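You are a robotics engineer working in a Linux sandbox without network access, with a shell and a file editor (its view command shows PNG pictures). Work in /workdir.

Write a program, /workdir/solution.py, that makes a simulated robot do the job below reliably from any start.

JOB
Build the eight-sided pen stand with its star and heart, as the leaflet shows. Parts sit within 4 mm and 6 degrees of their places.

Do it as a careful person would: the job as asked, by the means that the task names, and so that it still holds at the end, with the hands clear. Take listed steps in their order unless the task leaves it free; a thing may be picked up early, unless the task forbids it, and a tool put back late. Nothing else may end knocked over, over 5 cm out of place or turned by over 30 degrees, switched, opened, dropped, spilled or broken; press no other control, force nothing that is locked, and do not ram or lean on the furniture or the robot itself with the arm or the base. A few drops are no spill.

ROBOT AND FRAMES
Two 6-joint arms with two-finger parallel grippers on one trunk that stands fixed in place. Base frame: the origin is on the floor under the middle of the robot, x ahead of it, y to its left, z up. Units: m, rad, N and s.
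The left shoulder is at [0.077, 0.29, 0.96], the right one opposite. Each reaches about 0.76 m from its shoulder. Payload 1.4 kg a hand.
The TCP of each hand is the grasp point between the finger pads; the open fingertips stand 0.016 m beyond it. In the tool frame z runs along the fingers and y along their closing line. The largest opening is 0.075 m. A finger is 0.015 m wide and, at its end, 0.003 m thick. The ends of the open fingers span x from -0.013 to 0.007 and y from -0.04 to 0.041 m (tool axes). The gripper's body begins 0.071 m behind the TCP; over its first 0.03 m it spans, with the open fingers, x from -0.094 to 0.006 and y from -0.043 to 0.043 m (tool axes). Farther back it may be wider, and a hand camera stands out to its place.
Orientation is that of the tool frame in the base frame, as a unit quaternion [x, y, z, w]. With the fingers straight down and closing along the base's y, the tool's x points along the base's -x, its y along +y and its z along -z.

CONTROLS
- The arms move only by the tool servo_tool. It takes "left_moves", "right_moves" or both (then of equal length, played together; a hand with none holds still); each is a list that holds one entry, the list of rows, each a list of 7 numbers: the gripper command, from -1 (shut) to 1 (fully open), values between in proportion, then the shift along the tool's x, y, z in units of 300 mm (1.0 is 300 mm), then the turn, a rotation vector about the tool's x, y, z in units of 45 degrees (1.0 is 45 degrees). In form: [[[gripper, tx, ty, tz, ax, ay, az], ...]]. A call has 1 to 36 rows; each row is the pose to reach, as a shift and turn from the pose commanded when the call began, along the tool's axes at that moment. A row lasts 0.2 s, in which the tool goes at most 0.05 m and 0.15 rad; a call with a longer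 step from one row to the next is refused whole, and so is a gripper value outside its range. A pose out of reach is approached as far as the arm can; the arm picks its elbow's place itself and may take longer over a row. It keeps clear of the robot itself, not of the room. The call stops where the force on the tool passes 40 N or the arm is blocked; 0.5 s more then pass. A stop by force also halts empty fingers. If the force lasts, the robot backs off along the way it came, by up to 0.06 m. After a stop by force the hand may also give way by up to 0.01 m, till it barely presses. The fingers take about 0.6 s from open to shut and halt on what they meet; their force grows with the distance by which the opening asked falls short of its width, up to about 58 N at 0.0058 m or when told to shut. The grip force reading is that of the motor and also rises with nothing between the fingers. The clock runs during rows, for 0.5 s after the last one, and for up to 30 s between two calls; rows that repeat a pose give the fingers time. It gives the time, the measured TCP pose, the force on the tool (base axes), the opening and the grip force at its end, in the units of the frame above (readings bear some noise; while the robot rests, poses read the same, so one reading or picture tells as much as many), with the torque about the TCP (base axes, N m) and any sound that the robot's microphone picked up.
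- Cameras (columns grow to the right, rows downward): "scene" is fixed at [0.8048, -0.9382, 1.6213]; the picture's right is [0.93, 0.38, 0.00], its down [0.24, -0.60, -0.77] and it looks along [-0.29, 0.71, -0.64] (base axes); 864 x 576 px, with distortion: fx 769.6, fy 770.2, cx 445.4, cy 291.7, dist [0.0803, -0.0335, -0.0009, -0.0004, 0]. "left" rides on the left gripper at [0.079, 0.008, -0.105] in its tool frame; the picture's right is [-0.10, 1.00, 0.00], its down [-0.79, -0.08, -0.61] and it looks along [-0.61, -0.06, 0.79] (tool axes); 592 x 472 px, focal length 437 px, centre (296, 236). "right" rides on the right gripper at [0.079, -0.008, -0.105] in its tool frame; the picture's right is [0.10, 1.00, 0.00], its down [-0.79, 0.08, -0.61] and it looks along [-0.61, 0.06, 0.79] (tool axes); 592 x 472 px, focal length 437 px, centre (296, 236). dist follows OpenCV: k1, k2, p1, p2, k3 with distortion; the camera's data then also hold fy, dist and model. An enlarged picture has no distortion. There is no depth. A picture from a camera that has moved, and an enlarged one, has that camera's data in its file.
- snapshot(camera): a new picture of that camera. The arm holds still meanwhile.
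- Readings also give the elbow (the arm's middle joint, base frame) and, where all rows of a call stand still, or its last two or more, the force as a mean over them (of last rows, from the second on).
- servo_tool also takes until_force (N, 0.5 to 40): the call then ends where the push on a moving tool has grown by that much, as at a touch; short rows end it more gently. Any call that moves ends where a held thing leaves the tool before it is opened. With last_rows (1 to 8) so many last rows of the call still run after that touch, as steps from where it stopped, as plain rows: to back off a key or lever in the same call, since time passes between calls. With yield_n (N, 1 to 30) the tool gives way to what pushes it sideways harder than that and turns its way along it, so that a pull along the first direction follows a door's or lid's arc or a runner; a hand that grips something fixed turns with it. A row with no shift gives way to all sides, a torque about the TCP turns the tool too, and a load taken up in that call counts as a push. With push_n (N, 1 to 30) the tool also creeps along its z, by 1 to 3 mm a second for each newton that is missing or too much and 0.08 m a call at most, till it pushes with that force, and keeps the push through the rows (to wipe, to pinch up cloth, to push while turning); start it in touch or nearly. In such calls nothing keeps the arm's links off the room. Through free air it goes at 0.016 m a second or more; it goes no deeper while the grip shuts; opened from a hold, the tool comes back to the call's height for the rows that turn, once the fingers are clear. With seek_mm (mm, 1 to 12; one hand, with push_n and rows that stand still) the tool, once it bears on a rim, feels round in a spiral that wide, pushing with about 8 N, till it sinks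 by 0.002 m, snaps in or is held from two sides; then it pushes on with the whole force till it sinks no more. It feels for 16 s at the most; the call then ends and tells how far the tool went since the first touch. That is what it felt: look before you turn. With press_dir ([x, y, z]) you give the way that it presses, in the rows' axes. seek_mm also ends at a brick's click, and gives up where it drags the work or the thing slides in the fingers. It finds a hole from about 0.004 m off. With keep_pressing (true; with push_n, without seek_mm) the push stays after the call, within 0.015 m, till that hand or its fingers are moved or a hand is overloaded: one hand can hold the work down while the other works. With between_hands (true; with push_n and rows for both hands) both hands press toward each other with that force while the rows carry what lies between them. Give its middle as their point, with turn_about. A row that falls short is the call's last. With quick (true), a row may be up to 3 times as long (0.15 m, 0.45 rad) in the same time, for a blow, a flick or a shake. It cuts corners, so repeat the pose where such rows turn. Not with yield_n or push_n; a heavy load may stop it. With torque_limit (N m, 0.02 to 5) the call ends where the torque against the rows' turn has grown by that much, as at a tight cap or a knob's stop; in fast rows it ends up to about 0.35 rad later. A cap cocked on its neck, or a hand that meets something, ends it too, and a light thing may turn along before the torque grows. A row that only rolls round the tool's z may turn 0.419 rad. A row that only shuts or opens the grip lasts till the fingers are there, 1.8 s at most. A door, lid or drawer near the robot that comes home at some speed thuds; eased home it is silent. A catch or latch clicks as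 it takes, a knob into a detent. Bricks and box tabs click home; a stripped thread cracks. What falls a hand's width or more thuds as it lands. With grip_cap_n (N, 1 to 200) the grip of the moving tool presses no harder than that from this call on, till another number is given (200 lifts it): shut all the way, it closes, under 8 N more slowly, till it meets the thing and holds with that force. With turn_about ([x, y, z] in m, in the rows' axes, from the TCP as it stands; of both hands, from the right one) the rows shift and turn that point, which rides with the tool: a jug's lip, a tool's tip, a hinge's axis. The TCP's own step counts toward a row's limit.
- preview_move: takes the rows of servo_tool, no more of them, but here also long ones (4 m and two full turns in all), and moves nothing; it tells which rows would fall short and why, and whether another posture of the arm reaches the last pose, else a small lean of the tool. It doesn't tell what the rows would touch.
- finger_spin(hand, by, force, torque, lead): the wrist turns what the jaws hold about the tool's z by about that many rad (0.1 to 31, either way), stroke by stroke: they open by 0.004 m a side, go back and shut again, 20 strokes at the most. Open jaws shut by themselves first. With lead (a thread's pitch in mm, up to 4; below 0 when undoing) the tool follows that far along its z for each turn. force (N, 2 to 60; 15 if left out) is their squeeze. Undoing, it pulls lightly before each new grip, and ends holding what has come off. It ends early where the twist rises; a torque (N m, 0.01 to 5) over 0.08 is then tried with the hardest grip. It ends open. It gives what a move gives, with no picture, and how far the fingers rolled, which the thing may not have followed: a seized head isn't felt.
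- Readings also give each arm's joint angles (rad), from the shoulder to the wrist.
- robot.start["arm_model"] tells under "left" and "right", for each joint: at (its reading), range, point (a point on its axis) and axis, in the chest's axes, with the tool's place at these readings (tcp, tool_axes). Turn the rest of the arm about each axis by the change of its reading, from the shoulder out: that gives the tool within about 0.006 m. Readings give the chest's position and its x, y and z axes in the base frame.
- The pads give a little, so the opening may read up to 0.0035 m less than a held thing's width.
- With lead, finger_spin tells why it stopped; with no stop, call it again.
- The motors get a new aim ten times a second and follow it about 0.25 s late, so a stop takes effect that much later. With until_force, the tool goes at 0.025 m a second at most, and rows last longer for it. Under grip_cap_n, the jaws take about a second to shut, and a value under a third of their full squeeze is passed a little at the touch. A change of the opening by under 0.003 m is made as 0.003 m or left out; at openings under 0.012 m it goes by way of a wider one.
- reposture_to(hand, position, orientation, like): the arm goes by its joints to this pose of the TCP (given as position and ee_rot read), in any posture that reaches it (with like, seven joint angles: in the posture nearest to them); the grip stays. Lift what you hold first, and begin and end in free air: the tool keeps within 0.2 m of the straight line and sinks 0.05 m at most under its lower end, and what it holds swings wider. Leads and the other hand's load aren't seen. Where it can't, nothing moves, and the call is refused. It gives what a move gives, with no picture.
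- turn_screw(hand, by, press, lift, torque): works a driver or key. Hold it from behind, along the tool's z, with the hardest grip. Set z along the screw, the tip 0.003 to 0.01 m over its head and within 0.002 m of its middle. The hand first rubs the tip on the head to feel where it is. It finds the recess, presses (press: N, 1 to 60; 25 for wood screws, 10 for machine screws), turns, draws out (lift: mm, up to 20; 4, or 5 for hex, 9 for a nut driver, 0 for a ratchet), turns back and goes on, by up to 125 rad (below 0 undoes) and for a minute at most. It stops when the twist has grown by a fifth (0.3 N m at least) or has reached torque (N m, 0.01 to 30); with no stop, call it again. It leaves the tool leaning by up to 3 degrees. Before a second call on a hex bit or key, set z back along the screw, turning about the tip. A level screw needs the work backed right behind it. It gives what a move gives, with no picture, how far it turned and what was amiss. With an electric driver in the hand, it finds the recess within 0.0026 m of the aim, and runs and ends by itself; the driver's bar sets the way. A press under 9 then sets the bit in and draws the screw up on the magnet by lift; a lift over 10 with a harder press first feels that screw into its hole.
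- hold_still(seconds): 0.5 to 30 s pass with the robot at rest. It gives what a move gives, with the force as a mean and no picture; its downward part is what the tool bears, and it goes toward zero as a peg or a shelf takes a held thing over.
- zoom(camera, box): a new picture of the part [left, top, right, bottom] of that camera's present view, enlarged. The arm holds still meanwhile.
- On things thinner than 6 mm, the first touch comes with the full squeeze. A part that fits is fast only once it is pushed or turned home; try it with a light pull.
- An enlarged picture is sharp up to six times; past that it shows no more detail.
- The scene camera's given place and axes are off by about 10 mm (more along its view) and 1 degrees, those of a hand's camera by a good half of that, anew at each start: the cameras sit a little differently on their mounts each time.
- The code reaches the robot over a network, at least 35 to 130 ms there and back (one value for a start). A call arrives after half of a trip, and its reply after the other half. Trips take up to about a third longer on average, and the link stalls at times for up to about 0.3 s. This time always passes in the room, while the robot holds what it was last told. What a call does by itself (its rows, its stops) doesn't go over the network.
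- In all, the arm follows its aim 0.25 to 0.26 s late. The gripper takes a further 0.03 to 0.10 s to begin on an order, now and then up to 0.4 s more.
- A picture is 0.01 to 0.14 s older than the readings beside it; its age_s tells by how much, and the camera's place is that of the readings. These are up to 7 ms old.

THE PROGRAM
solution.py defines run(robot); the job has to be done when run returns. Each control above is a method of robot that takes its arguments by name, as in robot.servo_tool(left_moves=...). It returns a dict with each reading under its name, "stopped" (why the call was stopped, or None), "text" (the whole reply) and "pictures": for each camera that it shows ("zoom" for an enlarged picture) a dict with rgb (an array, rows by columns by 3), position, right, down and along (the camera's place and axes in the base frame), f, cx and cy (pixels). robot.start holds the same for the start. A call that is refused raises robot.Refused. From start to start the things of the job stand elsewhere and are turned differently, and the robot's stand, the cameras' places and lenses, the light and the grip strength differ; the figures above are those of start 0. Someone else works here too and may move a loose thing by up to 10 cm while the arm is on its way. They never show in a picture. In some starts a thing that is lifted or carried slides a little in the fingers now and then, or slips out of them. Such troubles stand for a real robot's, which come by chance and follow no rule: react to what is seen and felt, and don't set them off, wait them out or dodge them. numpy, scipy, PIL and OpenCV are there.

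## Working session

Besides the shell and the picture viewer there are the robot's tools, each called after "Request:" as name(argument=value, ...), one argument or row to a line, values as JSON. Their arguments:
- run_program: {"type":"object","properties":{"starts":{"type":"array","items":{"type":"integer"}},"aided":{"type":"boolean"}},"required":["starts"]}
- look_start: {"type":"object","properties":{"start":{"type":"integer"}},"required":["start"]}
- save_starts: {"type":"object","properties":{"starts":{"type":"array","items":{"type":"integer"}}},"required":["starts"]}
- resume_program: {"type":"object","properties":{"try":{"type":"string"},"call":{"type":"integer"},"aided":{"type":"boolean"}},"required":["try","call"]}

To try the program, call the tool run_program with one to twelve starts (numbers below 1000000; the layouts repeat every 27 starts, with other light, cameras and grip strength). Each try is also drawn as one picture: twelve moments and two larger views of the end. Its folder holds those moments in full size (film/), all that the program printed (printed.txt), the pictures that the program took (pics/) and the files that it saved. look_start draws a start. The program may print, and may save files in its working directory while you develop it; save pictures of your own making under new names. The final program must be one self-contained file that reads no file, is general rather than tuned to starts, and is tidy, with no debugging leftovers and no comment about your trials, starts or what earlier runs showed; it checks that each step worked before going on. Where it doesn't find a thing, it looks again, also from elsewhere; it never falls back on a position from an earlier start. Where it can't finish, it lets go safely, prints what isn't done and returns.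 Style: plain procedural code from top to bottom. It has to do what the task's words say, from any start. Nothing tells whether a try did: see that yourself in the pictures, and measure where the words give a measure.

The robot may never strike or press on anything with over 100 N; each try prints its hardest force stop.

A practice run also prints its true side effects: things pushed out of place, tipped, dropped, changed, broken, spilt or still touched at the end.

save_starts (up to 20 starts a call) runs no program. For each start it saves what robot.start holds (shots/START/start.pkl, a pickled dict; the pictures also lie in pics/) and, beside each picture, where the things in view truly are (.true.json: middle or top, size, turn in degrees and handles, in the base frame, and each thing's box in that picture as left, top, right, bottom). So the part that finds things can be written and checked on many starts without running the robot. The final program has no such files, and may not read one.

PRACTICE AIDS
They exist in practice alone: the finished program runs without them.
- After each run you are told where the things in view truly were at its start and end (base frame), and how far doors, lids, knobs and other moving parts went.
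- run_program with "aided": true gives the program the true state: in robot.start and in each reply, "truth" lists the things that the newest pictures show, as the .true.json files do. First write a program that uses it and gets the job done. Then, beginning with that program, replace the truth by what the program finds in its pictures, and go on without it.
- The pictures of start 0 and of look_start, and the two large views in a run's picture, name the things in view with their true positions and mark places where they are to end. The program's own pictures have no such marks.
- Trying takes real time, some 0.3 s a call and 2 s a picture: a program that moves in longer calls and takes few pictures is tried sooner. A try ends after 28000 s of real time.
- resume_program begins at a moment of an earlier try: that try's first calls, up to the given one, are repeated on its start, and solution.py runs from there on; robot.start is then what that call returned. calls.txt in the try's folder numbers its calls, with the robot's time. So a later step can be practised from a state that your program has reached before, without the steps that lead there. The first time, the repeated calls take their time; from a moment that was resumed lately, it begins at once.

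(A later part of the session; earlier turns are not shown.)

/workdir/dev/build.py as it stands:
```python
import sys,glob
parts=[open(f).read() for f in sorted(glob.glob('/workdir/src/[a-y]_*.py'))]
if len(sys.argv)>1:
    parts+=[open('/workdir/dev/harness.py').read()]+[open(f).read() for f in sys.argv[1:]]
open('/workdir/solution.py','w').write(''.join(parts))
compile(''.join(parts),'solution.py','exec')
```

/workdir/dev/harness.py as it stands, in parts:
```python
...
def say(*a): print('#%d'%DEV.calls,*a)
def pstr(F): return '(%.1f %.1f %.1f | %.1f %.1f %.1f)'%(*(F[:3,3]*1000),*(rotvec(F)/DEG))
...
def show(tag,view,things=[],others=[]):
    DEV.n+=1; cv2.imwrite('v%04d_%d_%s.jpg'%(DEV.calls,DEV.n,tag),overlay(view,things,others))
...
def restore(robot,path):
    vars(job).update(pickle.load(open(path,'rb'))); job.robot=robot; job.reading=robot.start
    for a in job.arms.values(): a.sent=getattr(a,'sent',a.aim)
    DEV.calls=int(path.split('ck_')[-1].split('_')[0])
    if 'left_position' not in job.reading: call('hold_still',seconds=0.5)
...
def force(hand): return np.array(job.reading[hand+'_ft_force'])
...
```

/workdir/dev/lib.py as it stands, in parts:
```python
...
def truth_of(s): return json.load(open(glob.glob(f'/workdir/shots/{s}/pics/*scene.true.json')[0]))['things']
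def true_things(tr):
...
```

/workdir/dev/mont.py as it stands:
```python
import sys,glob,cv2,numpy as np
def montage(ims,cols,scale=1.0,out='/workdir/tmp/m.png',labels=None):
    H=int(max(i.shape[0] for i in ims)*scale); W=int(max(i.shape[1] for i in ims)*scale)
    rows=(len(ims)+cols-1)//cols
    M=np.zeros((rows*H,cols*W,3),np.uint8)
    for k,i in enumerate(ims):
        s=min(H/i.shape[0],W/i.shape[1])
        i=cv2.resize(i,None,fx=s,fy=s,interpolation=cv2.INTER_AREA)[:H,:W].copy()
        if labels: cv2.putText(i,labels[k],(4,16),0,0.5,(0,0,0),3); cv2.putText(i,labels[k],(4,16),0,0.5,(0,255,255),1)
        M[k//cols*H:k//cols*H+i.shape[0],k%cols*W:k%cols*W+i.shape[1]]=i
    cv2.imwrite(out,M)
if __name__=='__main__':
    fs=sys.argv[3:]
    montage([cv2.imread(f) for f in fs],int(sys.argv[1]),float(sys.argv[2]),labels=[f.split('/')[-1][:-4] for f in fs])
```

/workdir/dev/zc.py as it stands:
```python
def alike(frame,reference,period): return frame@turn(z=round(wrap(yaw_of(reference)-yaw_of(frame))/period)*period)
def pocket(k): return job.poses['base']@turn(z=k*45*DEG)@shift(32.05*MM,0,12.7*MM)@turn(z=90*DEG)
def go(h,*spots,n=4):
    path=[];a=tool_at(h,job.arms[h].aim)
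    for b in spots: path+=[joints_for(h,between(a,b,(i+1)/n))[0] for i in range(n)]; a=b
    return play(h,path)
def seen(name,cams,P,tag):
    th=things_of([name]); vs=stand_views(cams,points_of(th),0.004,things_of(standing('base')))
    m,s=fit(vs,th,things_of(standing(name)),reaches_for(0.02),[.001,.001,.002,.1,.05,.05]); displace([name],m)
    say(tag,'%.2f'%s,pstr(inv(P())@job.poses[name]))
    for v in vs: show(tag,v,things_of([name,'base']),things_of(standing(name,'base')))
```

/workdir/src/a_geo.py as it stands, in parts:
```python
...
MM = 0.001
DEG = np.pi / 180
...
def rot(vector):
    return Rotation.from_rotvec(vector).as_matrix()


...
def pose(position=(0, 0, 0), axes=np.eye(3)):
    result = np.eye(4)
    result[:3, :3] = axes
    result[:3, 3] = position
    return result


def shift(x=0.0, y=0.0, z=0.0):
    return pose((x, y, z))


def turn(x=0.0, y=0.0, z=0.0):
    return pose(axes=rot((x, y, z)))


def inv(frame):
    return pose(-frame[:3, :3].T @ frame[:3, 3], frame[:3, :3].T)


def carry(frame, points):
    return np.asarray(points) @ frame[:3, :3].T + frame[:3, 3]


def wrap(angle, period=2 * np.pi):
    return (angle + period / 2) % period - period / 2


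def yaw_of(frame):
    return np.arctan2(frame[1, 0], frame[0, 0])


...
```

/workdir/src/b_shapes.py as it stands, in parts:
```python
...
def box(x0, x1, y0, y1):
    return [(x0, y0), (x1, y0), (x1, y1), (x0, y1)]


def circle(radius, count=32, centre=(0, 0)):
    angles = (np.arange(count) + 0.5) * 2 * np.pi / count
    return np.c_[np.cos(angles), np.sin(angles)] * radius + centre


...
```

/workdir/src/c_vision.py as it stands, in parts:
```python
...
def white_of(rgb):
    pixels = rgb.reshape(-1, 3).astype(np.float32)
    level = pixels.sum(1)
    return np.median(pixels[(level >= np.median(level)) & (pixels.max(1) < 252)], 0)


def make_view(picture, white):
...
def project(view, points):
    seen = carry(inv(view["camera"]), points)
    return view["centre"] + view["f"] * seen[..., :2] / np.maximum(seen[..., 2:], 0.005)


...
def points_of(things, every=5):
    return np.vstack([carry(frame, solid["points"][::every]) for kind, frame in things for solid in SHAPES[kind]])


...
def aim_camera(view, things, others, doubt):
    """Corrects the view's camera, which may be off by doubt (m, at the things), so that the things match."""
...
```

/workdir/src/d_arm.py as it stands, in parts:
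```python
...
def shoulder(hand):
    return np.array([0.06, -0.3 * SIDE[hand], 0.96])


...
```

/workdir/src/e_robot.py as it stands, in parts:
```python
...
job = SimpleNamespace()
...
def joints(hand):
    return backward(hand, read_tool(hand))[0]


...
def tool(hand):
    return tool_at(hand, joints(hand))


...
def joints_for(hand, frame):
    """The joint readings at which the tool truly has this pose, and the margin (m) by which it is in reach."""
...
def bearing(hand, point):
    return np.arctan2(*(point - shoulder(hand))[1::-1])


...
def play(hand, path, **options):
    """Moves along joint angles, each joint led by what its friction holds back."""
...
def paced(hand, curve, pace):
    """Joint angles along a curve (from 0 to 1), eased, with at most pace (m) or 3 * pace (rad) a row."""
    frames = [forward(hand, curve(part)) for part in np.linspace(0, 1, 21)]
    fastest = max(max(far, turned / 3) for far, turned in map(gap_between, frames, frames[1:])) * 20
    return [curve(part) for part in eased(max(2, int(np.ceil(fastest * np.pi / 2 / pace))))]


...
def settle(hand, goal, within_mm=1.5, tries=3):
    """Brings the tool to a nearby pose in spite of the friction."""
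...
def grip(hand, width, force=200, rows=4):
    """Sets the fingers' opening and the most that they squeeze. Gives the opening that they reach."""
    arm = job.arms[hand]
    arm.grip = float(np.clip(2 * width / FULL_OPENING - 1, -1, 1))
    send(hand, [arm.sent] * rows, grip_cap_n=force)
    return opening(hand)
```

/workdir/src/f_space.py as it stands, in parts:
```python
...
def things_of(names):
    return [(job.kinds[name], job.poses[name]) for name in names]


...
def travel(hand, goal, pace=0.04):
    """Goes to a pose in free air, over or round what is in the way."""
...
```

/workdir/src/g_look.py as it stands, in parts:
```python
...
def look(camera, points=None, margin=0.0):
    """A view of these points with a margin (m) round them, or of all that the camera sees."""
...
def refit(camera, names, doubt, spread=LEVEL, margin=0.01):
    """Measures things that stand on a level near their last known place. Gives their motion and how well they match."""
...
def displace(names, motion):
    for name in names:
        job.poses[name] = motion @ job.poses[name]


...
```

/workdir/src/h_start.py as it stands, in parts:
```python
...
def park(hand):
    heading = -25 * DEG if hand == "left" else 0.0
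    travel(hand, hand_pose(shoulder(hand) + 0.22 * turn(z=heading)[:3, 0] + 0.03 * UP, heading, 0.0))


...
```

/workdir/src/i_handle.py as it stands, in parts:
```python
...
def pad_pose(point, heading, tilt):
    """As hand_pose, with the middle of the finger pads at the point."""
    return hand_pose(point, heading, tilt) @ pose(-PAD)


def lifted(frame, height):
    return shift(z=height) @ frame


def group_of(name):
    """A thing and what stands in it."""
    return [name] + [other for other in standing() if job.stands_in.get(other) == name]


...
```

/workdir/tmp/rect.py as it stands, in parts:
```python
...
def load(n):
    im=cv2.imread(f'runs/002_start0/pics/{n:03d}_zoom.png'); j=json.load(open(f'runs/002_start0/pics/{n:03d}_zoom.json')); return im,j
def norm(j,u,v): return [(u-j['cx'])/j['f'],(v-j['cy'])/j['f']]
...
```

View /workdir/tmp/m.png

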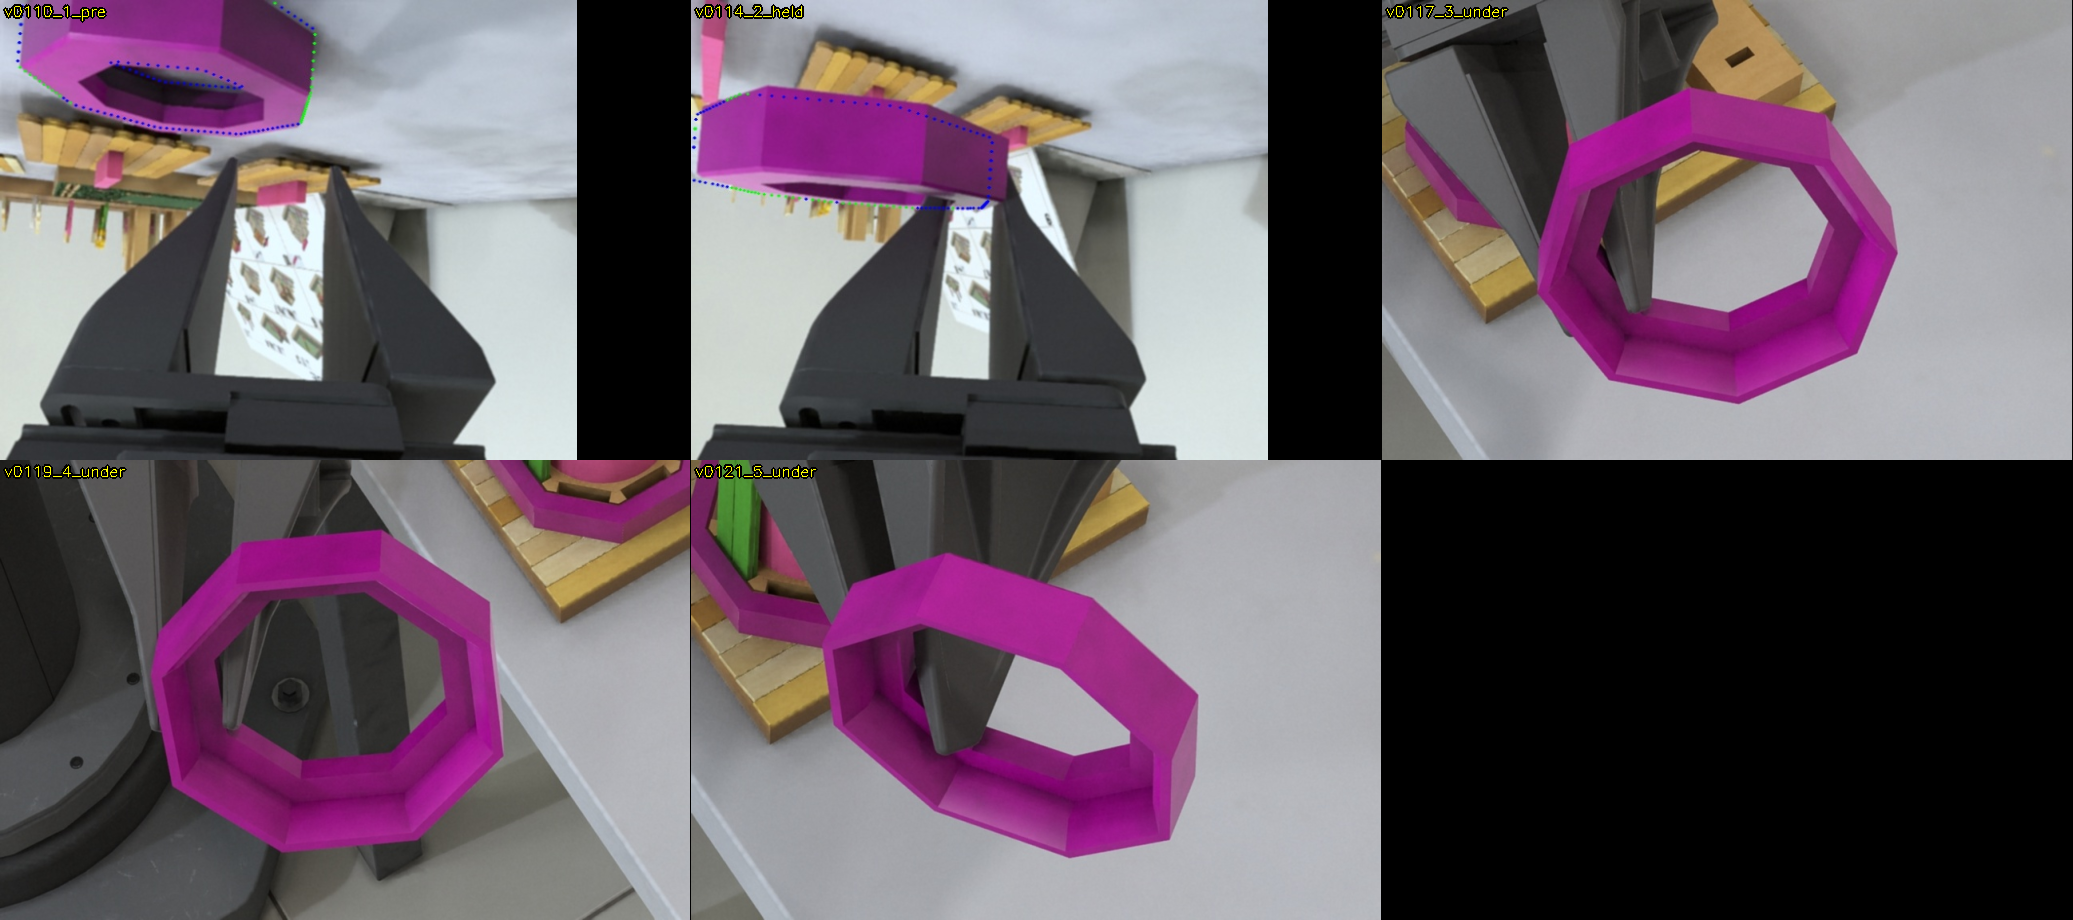

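```bash
cd /workdir && cat > dev/t1.py <<'EOF'
exec(open('dev/lib.py').read())
ims=[]
for n in (35,60):
    v,L=pickle.load(open(f'runs/016_start12/under{n}.pkl','rb'))
    th=[('rim',L)]
    aim_camera(v,th,[],0.01); s=aim_camera(v,th,[],0.003); print(s)
    im=cv2.resize(np.clip(v['rgb'][...,::-1]*np.array([260,500,260]),0,255).astype(np.uint8),None,fx=2,fy=2,interpolation=cv2.INTER_CUBIC)
    for a,z,c in ((40,0,(0,255,0)),(38.5,0,(0,255,255)),(34.8,13,(255,255,0)),(26.7,13,(255,255,255)),(26.7,18,(0,0,255))):
        P=carry(L,np.c_[circle(a/np.cos(22.5*DEG),8),np.full(8,z)]*MM)
        for u in project(v,P): cv2.circle(im,tuple((((u+.5)*2-.5)*16).astype(int)),40,c,-1,cv2.LINE_AA,4)
    ims.append(im[100:1050,300:1320])
cv2.imwrite('tmp/m.png',np.hstack(ims))
EOF
python3 dev/t1.py
```

```text
0.4264705882352941
0.5561497326203209
```

View /workdir/tmp/m.png

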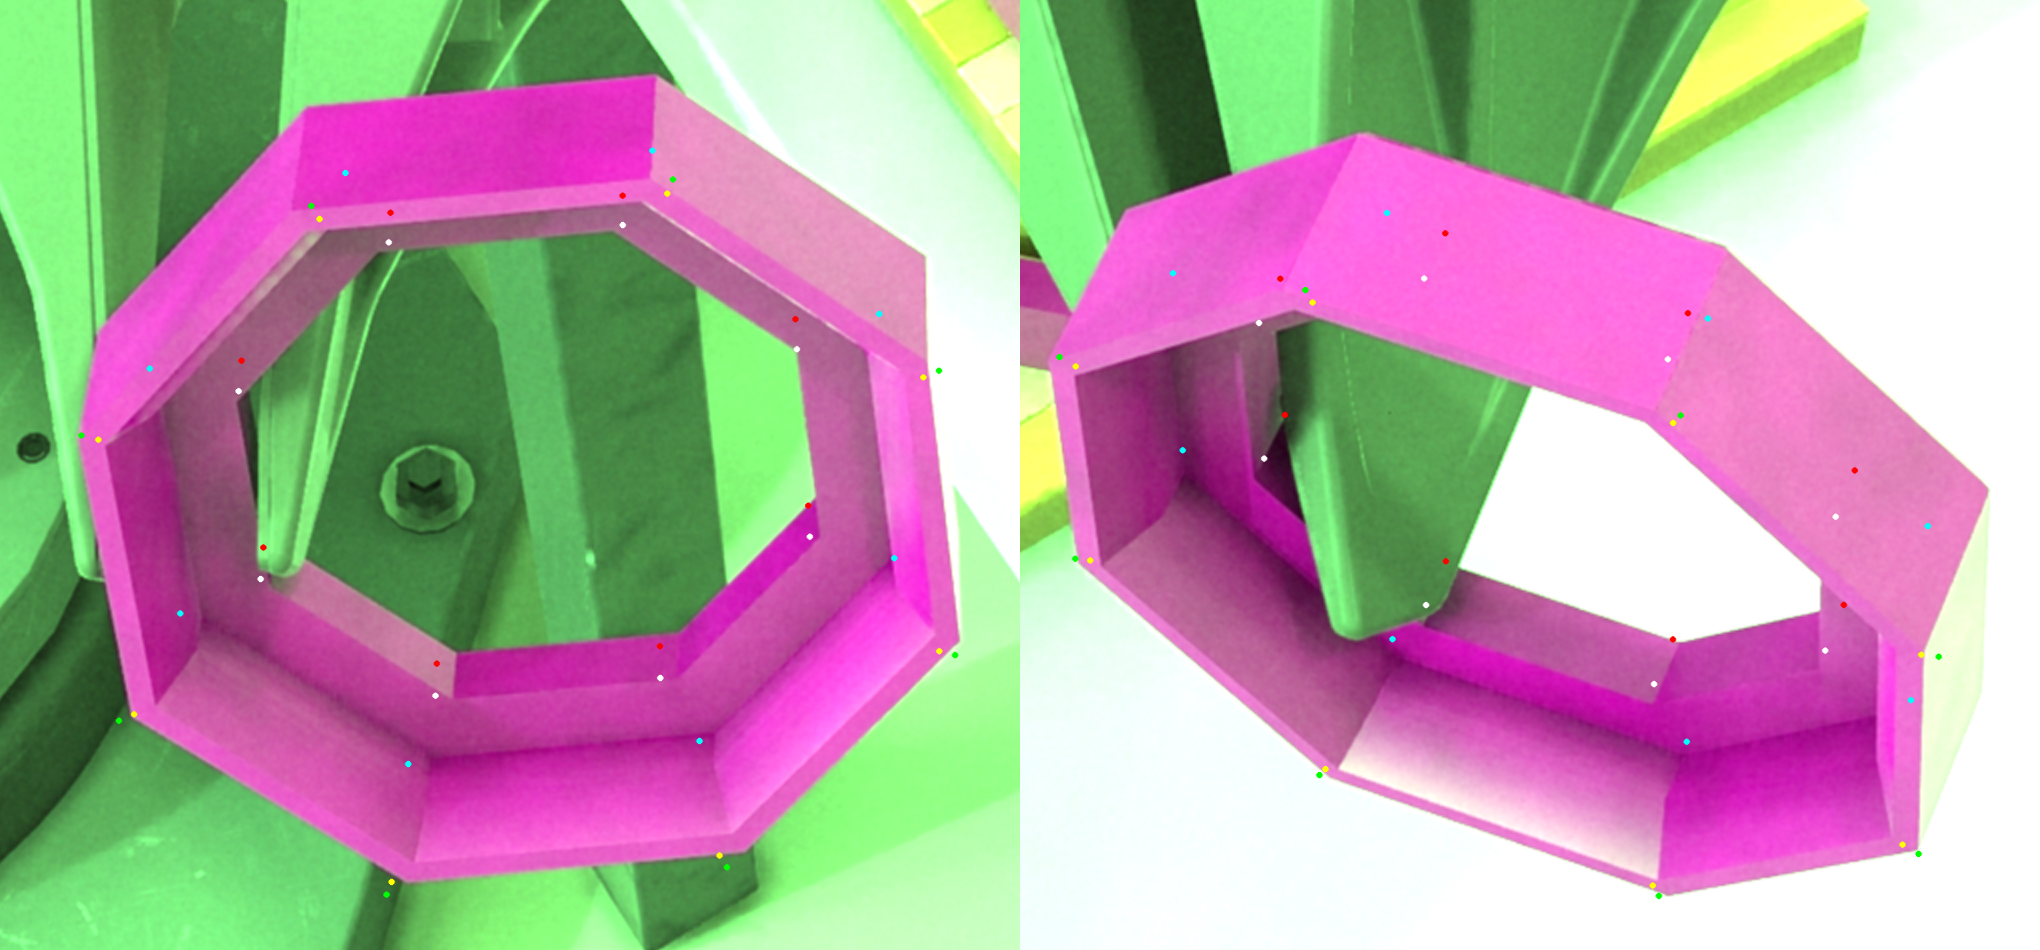

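```bash
cd /workdir && cat > dev/t1.py <<'EOF'
exec(open('dev/lib.py').read())
D={35:dict(bo=[(293,208),(652,180),(925,358),(960,641),(748,851),(407,882),(133,714),(82,435)],to=[(306,107),(657,75),(925,257),(98,328)],bi=[(325,231),(640,201),(932,627),(733,833),(415,861),(156,703),(106,441)],fu=[(896,565),(712,735),(428,760),(201,622)],hl=[(818,538),(679,676),(455,698),(797,350),(237,400),(618,231),(375,252)],hu=[(818,498),(680,632),(457,653)]),
60:dict(bo=[(1292,291),(1050,362),(1078,563),(1330,778),(1668,895),(1918,849),(1922,657),(1660,412)],to=[(1362,133),(1726,247),(1989,490),(1127,209)],bi=[(1298,311),(1076,374),(1100,563),(1339,768),(1657,878),(1897,838),(1645,421)],fu=[(1183,481),(1394,665),(1676,756)],ki=[(1165,515),(1378,705),(1665,800)],hl=[(1655,702),(1254,480)],hu=[(1676,643),(1820,611)])}
keys=['to','bi','fu','ki','hl','hu']; x0=np.r_[np.zeros(12),40,17.5,38,0,34.8,12,34.8,8,26.7,12,26.7,18]
V={}
for n in D:
    v,L=pickle.load(open(f'runs/016_start12/under{n}.pkl','rb')); aim_camera(v,[('rim',L)],[],0.01); V[n]=(v,L)
def res(x):
    out=[]; prof=dict(zip(keys,x[12:].reshape(-1,2))); prof['bo']=(40,0)
    for i,n in enumerate(D):
        v,L=V[n]; L=L@pose(x[6*i:6*i+3]*MM,rot(x[6*i+3:6*i+6]*DEG))
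        for k,pts in D[n].items():
            a,z=prof[k]; U=project(v,carry(L,np.c_[circle(a/np.cos(22.5*DEG),8),np.full(8,z)]*MM))
            for p in pts:
                p=(np.array(p)+(300-1020*i,100)+.5)/2-.5
                out+=list(U[np.linalg.norm(U-p,axis=1).argmin()]-p)
    return np.array(out)
r=least_squares(res,x0); print(r.x[:12],np.std(r.fun)); print(dict(zip(keys,r.x[12:].reshape(-1,2).round(2).tolist())))
EOF
python3 dev/t1.py
```

```text
[ 1.0817 -1.0576  2.9661  0.7526 -2.3519 -2.7445  0.9285  0.6288  0.3577  0.5886 -0.4903 -2.019 ] 1.4898728227257794
{'to': [40.06, 16.99], 'bi': [37.61, 0.12], 'fu': [33.85, 10.0], 'ki': [34.03, 5.88], 'hl': [26.96, 10.98], 'hu': [26.01, 16.68]}
```

```bash
cd /workdir && cat > dev/z1.py <<'EOF'
def run(robot):
    restore(robot,'/workdir/runs/015_start12/ck_83_one.pkl')
    name='stave 1'; H=job.poses['holder']; job.poses[name]=pocket(0)@shift(z=0.0013)
    park('left'); h='right'; park(h)
    for ang,mv in ((-90,0.005),(-45,0),(-45,0),(45,0)):
        B=job.poses['base']; S=job.poses[name]; p=carry(S,[0,0,0.105]); b=bearing(h,p)
        hd=yaw_of(alike(S,turn(z=b-ang/2*DEG),90*DEG)); edge=abs(np.sin(hd-yaw_of(S)))>.5
        G=pad_pose(p,hd,35*DEG); w=0.0195 if edge else 0.004
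        M=lambda t:pose(B[:3,3]+t*mv*H[:3,0])@turn(z=t*ang*DEG)@pose(-B[:3,3])
        say('== edge',edge,'off',wrap(hd-b)/DEG,'reach',joints_for(h,G)[1],joints_for(h,M(1)@G)[1])
        grip(h,w+0.02); travel(h,lifted(G,0.035)); settle(h,lifted(G,0.03),1.5,2); go(h,G,n=6); say('at',pstr(inv(G)@tool(h)))
        say('width',grip(h,0,200,4)); hold=inv(tool(h))@B; G=tool(h); job.arms[h].aim=joints(h)
        play(h,paced(h,lambda t:joints_for(h,lifted(M(t)@G,0.002))[0],0.012))
        say('turned',pstr(inv(M(1)@B)@tool(h)@hold),force(h))
        displace(group_of('base'),M(1)); m,s=refit('scene',['base'],0.015); displace(group_of('base'),m); say('base %.2f'%s,pstr(inv(M(1)@B)@job.poses['base']))
        show('turned',look('scene',points_of(things_of(group_of('base'))),0.02),things_of(group_of('base')))
        G=job.poses['base']@inv(hold); go(h,G); say('relaxed',pstr(inv(G)@tool(h)),force(h))
        grip(h,w+0.014); say('open',pstr(inv(G)@tool(h))); go(h,lifted(G,0.035),n=6); park(h)
        m,s=refit('scene',['base'],0.004); displace(group_of('base'),m); say('base %.2f'%s,pstr(inv(M(1)@B)@job.poses['base']))
        seen(name,['scene'],lambda:pocket(0),'stave')
EOF
python3 dev/build.py dev/zc.py dev/z1.py
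```

```text
(no output)
```

Request:
resume_program(
  try="015_start12",
  call=83,
)

```text
start 12: the program ran to its end; ended at 267 s after 59 calls; force stops 0; side effects: none; picture: runs/017_start12/film.png
truly, at the start (base frame, m): pen stand base middle [0.467, -0.109, 0.76], turned -135.0 degrees; card liner middle [0.583, -0.016, 0.776], turned 145.0 degrees; eight-sided rim middle [0.723, -0.273, 0.749], turned -109.0 degrees; card star middle [0.45, 0.111, 0.814], turned -42.0 degrees; card heart middle [0.493, 0.069, 0.784], turned -42.0 degrees; plain stave middle [0.325, -0.032, 0.803], turned -42.0 degrees; green stave middle [0.356, 0.003, 0.803], turned -42.0 degrees; plain stave middle [0.396, -0.033, 0.803], turned -42.0 degrees; green stave middle [0.365, -0.068, 0.803], turned -42.0 degrees; plain stave middle [0.427, 0.001, 0.803], turned -42.0 degrees; green stave middle [0.387, 0.037, 0.803], turned -42.0 degrees; plain stave middle [0.418, 0.071, 0.803], turned -42.0 degrees; green stave middle [0.458, 0.035, 0.803], turned -42.0 degrees; stave holder middle [0.405, 0.017, 0.75], turned -42.0 degrees; pen stand leaflet middle [0.723, 0.098, 0.873], turned -50.0 degrees
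truly, at the end (base frame, m): pen stand base middle [0.456, -0.16, 0.76], turned 98.0 degrees; card liner middle [0.452, -0.134, 0.806], turned 22.0 degrees; eight-sided rim middle [0.723, -0.273, 0.749], turned -109.0 degrees; card star middle [0.45, 0.111, 0.814], turned -42.0 degrees; card heart middle [0.493, 0.069, 0.784], turned -42.0 degrees; plain stave middle [0.325, -0.031, 0.803], turned -42.0 degrees; green stave middle [0.356, 0.003, 0.803], turned -42.0 degrees; plain stave middle [0.396, -0.033, 0.803], turned -42.0 degrees; green stave middle [0.448, -0.103, 0.811], turned -172.0 degrees; plain stave middle [0.427, 0.001, 0.803], turned -42.0 degrees; green stave middle [0.387, 0.037, 0.803], turned -42.0 degrees; plain stave middle [0.418, 0.071, 0.803], turned -42.0 degrees; green stave middle [0.458, 0.035, 0.803], turned -42.0 degrees; stave holder middle [0.405, 0.017, 0.75], turned -42.0 degrees
#85 == edge True off 21.71359239426334 reach 0.09179005921818578 0.060129033997699914
#89 at (1.3 0.5 1.3 | -0.0 0.1 0.0)
#90 width 0.0188
#92 turned (4.8 4.7 2.5 | 1.6 -0.6 1.2) [-1.5 -3.3  0.8]
#93 base 0.86 (3.3 1.3 -0.2 | 0.1 0.1 3.3)
#95 relaxed (-0.7 -1.2 -1.5 | 0.0 0.4 0.0) [ 3.6  4.  -0.4]
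#96 open (0.4 -0.1 -1.6 | -0.4 0.4 0.0)
#99 base 0.87 (3.2 1.3 -0.2 | 0.2 0.3 3.3)
#100 stave 0.90 (-0.1 0.1 1.1 | -0.7 0.4 1.7)
#100 == edge False off 21.612212577970013 reach 0.09937291724449282 0.1104857409712273
#104 at (2.1 -0.3 2.1 | -0.1 0.2 0.0)
#105 width 0.003
#106 turned (-0.4 -3.7 1.9 | -0.3 0.6 0.9) [-1.1 -2.3 -1.1]
#107 base 0.93 (-0.9 -7.3 -0.4 | -0.1 0.0 4.3)
#109 relaxed (-0.5 0.2 -0.4 | 0.5 0.0 0.0) [-1.6 -0.2  5.9]
#110 open (-1.6 0.4 0.1 | 0.4 -0.4 0.0)
#113 base 0.92 (-0.8 -7.4 -0.5 | -0.2 0.1 4.3)
#114 stave 1.00 (-0.1 0.1 1.0 | -0.6 0.2 1.5)
#114 == edge False off -18.877920981875487 reach 0.11070487409602564 0.07986537760104268
#118 at (2.1 -0.0 1.5 | -0.0 0.1 -0.1)
#119 width 0.003
#120 turned (1.0 0.3 1.4 | 0.2 0.3 0.7) [-2.1 -2.3  0.2]
#121 base 0.86 (1.1 -2.3 0.4 | -0.2 0.1 3.6)
#123 relaxed (-0.6 -0.6 0.7 | -0.3 -0.1 0.1) [3.3 4.  0.3]
#124 open (-0.6 -0.5 0.9 | -0.2 -0.1 0.2)
#127 base 0.86 (0.8 -2.5 0.9 | -0.3 0.2 3.6)
#128 stave 0.63 (0.0 0.2 0.9 | -0.5 -0.2 -0.1)
#128 == edge False off -59.88187758705686 reach 0.08266894645316955 0.11006983736417637
#132 at (1.1 -0.3 0.1 | -0.1 0.1 0.2)
#133 width 0.0031
#134 turned (-2.0 4.3 1.3 | 0.4 0.2 -1.2) [-0.2  0.8 -0.2]
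#135 base 0.91 (-2.2 7.1 0.0 | 0.1 -0.1 -3.3)
#137 relaxed (-0.9 1.2 -0.7 | -0.6 -0.2 -0.4) [ 2.1  1.5 -0.5]
#138 open (-1.1 0.7 -0.7 | -0.1 -0.3 0.1)
#141 base 0.94 (-2.2 7.2 -0.0 | 0.1 -0.1 -3.3)
#142 stave 1.00 (0.1 0.2 0.8 | -0.4 -0.0 -0.1)
```

```bash
cd /workdir && python3 dev/mont.py 4 0.58 runs/017_start12/v*.jpg
```

```text
(no output)
```

View /workdir/tmp/m.png

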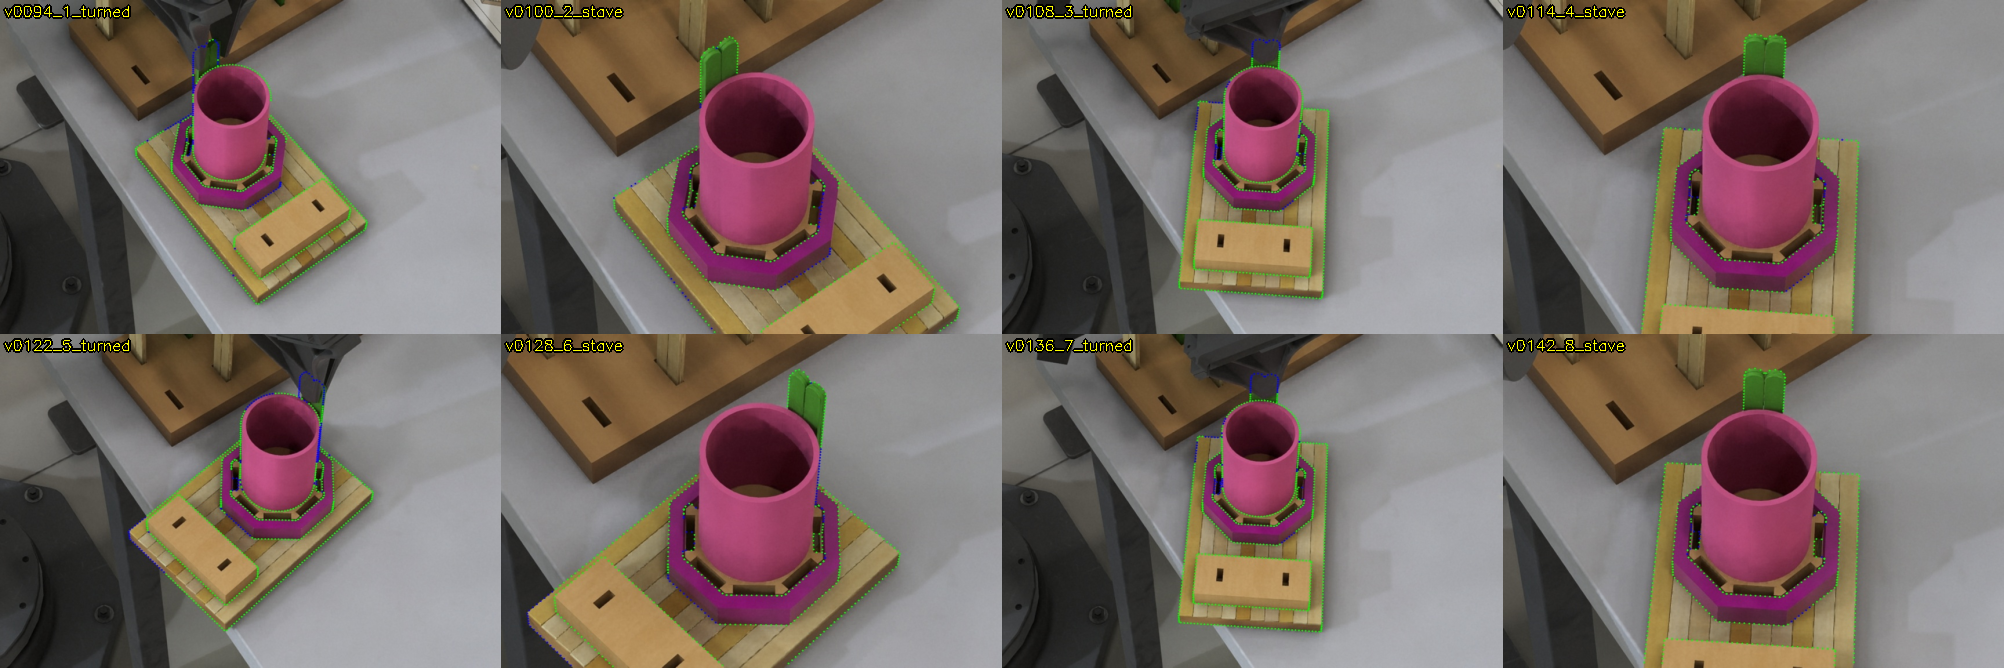

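```bash
cd /workdir
cat > dev/t1.py <<'EOF'
exec(open('dev/lib.py').read())
ims=[]
for s in range(20):
    tr=truth_of(s); T=dict(true_things(tr)); H=T['holder']; Hi=inv(H)
    f=lambda F:'(%4.0f %4.0f)'%tuple(carry(Hi,F[:3,3] if F.ndim==2 else F)[:2]*1000)
    d=lambda h,k:np.hypot(*(T[k][:3,3]-shoulder(h))[:2]) if k in T else 0
    lf=[t for t in tr if 'leaflet' in t['name']]
    print(s,'L',f(shoulder('left')),'R',f(shoulder('right')),'base',f(T['base']),'%4.0f'%(wrap(yaw_of(T['base'])+np.pi-yaw_of(H))/DEG),'%.2f'%d('right','base'),*[x for k in('liner','rim') if k in T for x in (k,f(T[k]),'%.2f %.2f'%(d('right',k),d('left',k)))],'leaf',f(np.array(lf[0]['centre'])),'%.0f'%(wrap(lf[0]['yaw']*DEG-yaw_of(H))/DEG))
    im=np.full((420,640,3),255,np.uint8); px=lambda P:(np.c_[P[:,0]*1000+80,260-P[:,1]*1000]).astype(np.int32)
    for t in tr:
        F=Hi@pose(t['centre'])@turn(z=t['yaw']*DEG); a,b=np.array(t['size'][:2])/2
        o=circle(a,16) if 'liner' in t['name'] else circle(a*1.08,8) if 'rim' in t['name'] else np.array(box(-a,a,-b,b))
        cv2.polylines(im,[px(carry(F,np.c_[o,np.zeros(len(o))]))],True,(0,0,0),2)
    cv2.circle(im,tuple(px(carry(Hi,T['base'][:3,3])[None])[0]),42,(200,0,200),2); cv2.circle(im,tuple(px(np.array([[.13,-.07]]))[0]),116,(0,180,0),1)
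    cv2.line(im,(0,410),(640,410),(0,0,255),1); ims.append(im)
montage(ims,5,0.6,labels=[str(i) for i in range(20)])
EOF
python3 dev/t1.py
```

```text
0 L (-427 -133) R (  82 -451) base ( 140   73)   96 0.53 liner ( 244  171) 0.64 0.74 rim ( 371   73) 0.60 0.82 leaf (  77  321) 15
1 L (-409  -88) R (  15 -513) base ( 131  107)   13 0.63 liner ( 127  -38) 0.49 0.54 rim ( 395  -69) 0.58 0.80 leaf ( 120  303) 0Traceback (most recent call last):
  File "/workdir/dev/t1.py", line 8, in <module>
    print(s,'L',f(shoulder('left')),'R',f(shoulder('right')),'base',f(T['base']),'%4.0f'%(wrap(yaw_of(T['base'])+np.pi-yaw_of(H))/DEG),'%.2f'%d('right','base'),*[x for k in('liner','rim') if k in T for x in (k,f(T[k]),'%.2f %.2f'%(d('right',k),d('left',k)))],'leaf',f(np.array(lf[0]['centre'])),'%.0f'%(wrap(lf[0]['yaw']*DEG-yaw_of(H))/DEG))
                                                                                                                                                                                                                                                                                     ~~^^^
IndexError: list index out of range
```

View /workdir/tmp/m.png

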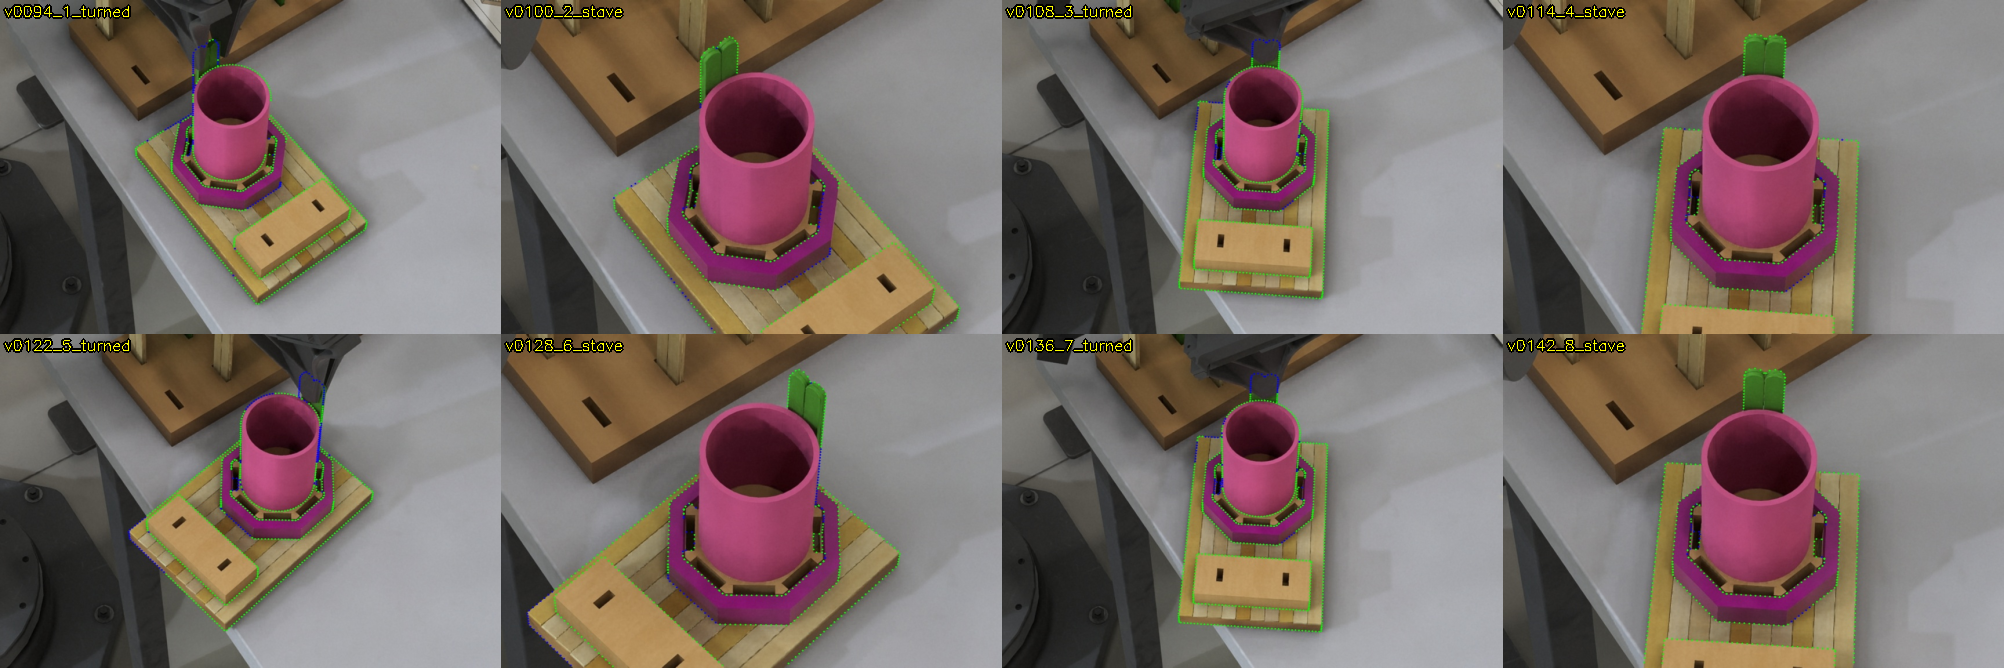

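```bash
cd /workdir && sed -i "s/lf=\[t for t in tr if 'leaflet' in t\['name'\]\]/lf=[t for t in tr if 'leaflet' in t['name']]+[dict(centre=[0,0,0],yaw=0)]/" dev/t1.py && python3 dev/t1.py
```

```text
0 L (-427 -133) R (  82 -451) base ( 140   73)   96 0.53 liner ( 244  171) 0.64 0.74 rim ( 371   73) 0.60 0.82 leaf (  77  321) 15
1 L (-409  -88) R (  15 -513) base ( 131  107)   13 0.63 liner ( 127  -38) 0.49 0.54 rim ( 395  -69) 0.58 0.80 leaf ( 120  303) 0
2 L (-407  -33) R ( -71 -531) base ( 187    2)    5 0.59 liner ( 226 -155) 0.48 0.64 rim ( 389  -67) 0.65 0.80 leaf (-289 -316) 34
3 L (-400  -91) R (  17 -523) base ( 168   37) -109 0.58 liner ( 314   69) 0.66 0.73 rim ( 348  -62) 0.57 0.75 leaf ( 205  259) -5
4 L (-430 -178) R (  -6 -602) base ( 223  -32)   93 0.61 liner ( 362   45) 0.74 0.82 rim ( 357 -100) 0.62 0.79 leaf (-260 -433) 45
5 L (-479  -86) R ( -48 -503) base ( 189   84) -170 0.63 liner ( 311  -17) 0.60 0.79 rim ( 166  -53) 0.50 0.65 leaf (-305 -338) 46
6 L (-459 -123) R ( -20 -532) base ( 235 -107)   -2 0.50 liner ( 203   11) 0.59 0.68 rim ( 388   21) 0.69 0.86 leaf ( 139  241) 2
7 L (-390  -87) R (  -5 -547) base ( 153  -57)   75 0.51 liner ( 425   33) 0.72 0.82 rim ( 370 -113) 0.57 0.76 leaf ( 208  237) -8
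8 L (-447  -38) R ( -30 -470) base ( 176   89)  -88 0.60 liner ( 444   13) 0.68 0.89 rim ( 308   97) 0.66 0.77 leaf (-282 -296) 44
9 L (-456 -107) R ( -95 -586) base ( 175   47) -103 0.69 liner ( 130 -136) 0.50 0.59 rim ( 313   -8) 0.71 0.78 leaf (-324 -383) 37
10 L (-405 -169) R (  19 -593) base ( 165   -8)   39 0.60 liner ( 204 -166) 0.47 0.61 rim ( 372  -96) 0.61 0.78 leaf ( 155  224) 0
11 L (-492  -50) R ( -83 -489) base ( 198   35)  175 0.59 liner ( 207  -71) 0.51 0.70 rim ( 382  -71) 0.63 0.87 leaf (-331 -310) 43
12 L (-446  -21) R ( -44 -466) base ( 129  -78)   87 0.43 liner ( 154   95) 0.60 0.61 rim ( 430   -3) 0.66 0.88 leaf ( 182  273) -8
13 L (-437  -23) R ( -43 -476) base ( 177   27)   70 0.55 liner ( 110  -89) 0.42 0.55 rim ( 387  -34) 0.62 0.82 leaf (-285 -289) 41
14 L (-455  -39) R (-102 -524) base ( 186  -18)  -45 0.58 liner ( 282 -220) 0.49 0.76 rim ( 391 -133) 0.63 0.85 leaf (-327 -317) 36
15 L (-456  -91) R ( -63 -544) base ( 306   30) -175 0.68 liner ( 353  -92) 0.61 0.81 rim ( 197  -97) 0.52 0.65 leaf (-305 -356) 41
16 L (-437  -26) R ( -20 -457) base ( 183   92) -177 0.59 liner ( 209  -43) 0.47 0.65 rim ( 346  -18) 0.57 0.78 leaf ( 174  299) 2
17 L (-406  -42) R ( -37 -515) base ( 173   46)  -75 0.60 liner ( 141 -120) 0.43 0.55 rim ( 315 -108) 0.54 0.72 leaf ( 197  244) -4
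18 L (-468  -29) R (-116 -514) base ( 163   60)  -93 0.64 liner ( 373  -10) 0.70 0.84 rim ( 314 -157) 0.56 0.79 leaf (-341 -307) 36
19 L (-428  -38) R ( -26 -484) base ( 161  -19)  -92 0.50 liner ( 442  -87) 0.61 0.87 rim ( 284  -89) 0.50 0.71 leaf (-271 -301) 42
```

View /workdir/tmp/m.png

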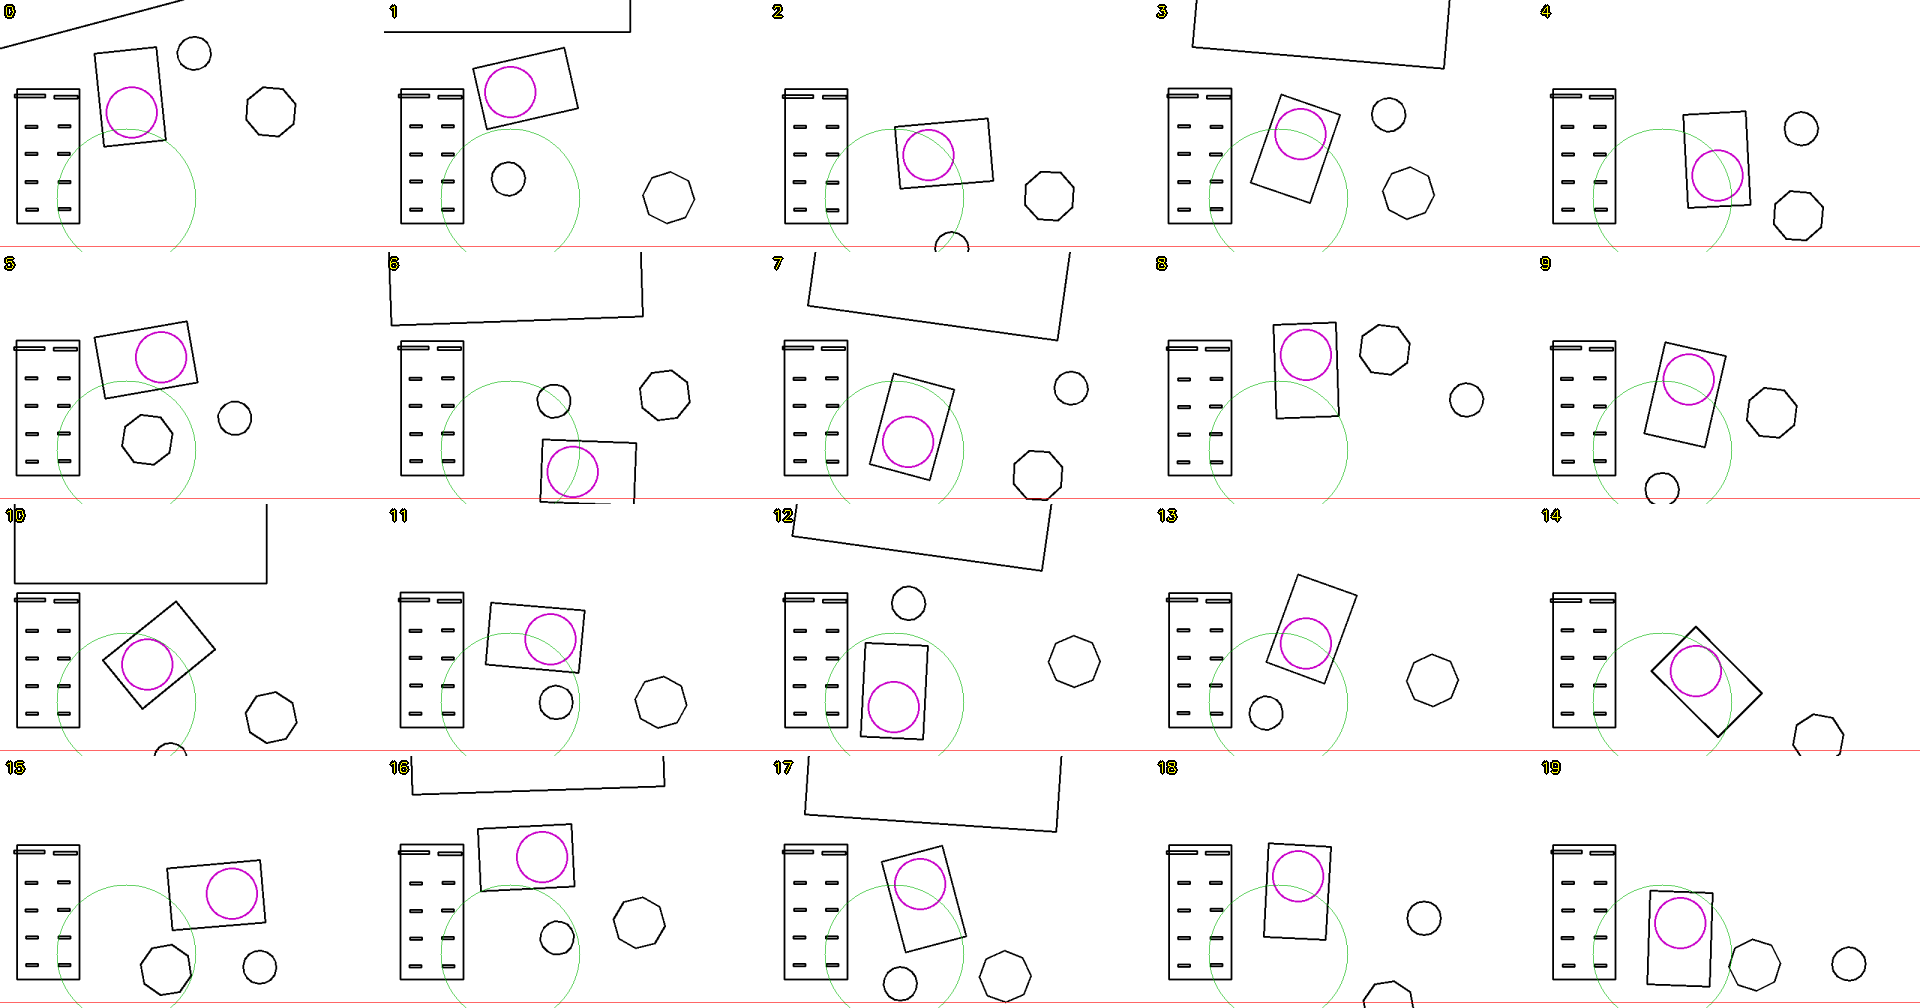

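```bash
cd /workdir && cat > dev/t1.py <<'EOF'
exec(open('dev/lib.py').read())
ims=[]
for s in range(20):
    tr=truth_of(s); TT=true_things(tr); T=dict(TT); H=T['holder']
    st=pickle.load(open(f'shots/{s}/start.pkl','rb')); pic=st['pictures']['scene']
    v=make_view(pic,white_of(pic['rgb'])); aim_camera(v,TT,[],0.05); aim_camera(v,TT,[],0.01)
    X,Y=np.meshgrid(np.arange(-120,640,2),np.arange(260,-300,-2)); P=carry(H,np.stack([X,Y,0*X],-1)*MM)
    U=project(v,P).astype(np.float32); im=cv2.remap(pic['rgb'][...,::-1],U[...,0],U[...,1],cv2.INTER_LINEAR).copy()
    for y in(-200,-150,-100,0,100): cv2.line(im,(0,(260-y)//2),(380,(260-y)//2),(0,0,255) if y==-150 else (255,200,0),1)
    for x in(0,130,300,450): cv2.line(im,((x+120)//2,0),((x+120)//2,280),(255,200,0),1)
    ims.append(im)
montage(ims,5,1,labels=[str(i) for i in range(20)])
EOF
python3 dev/t1.py
```

```text
(no output)
```

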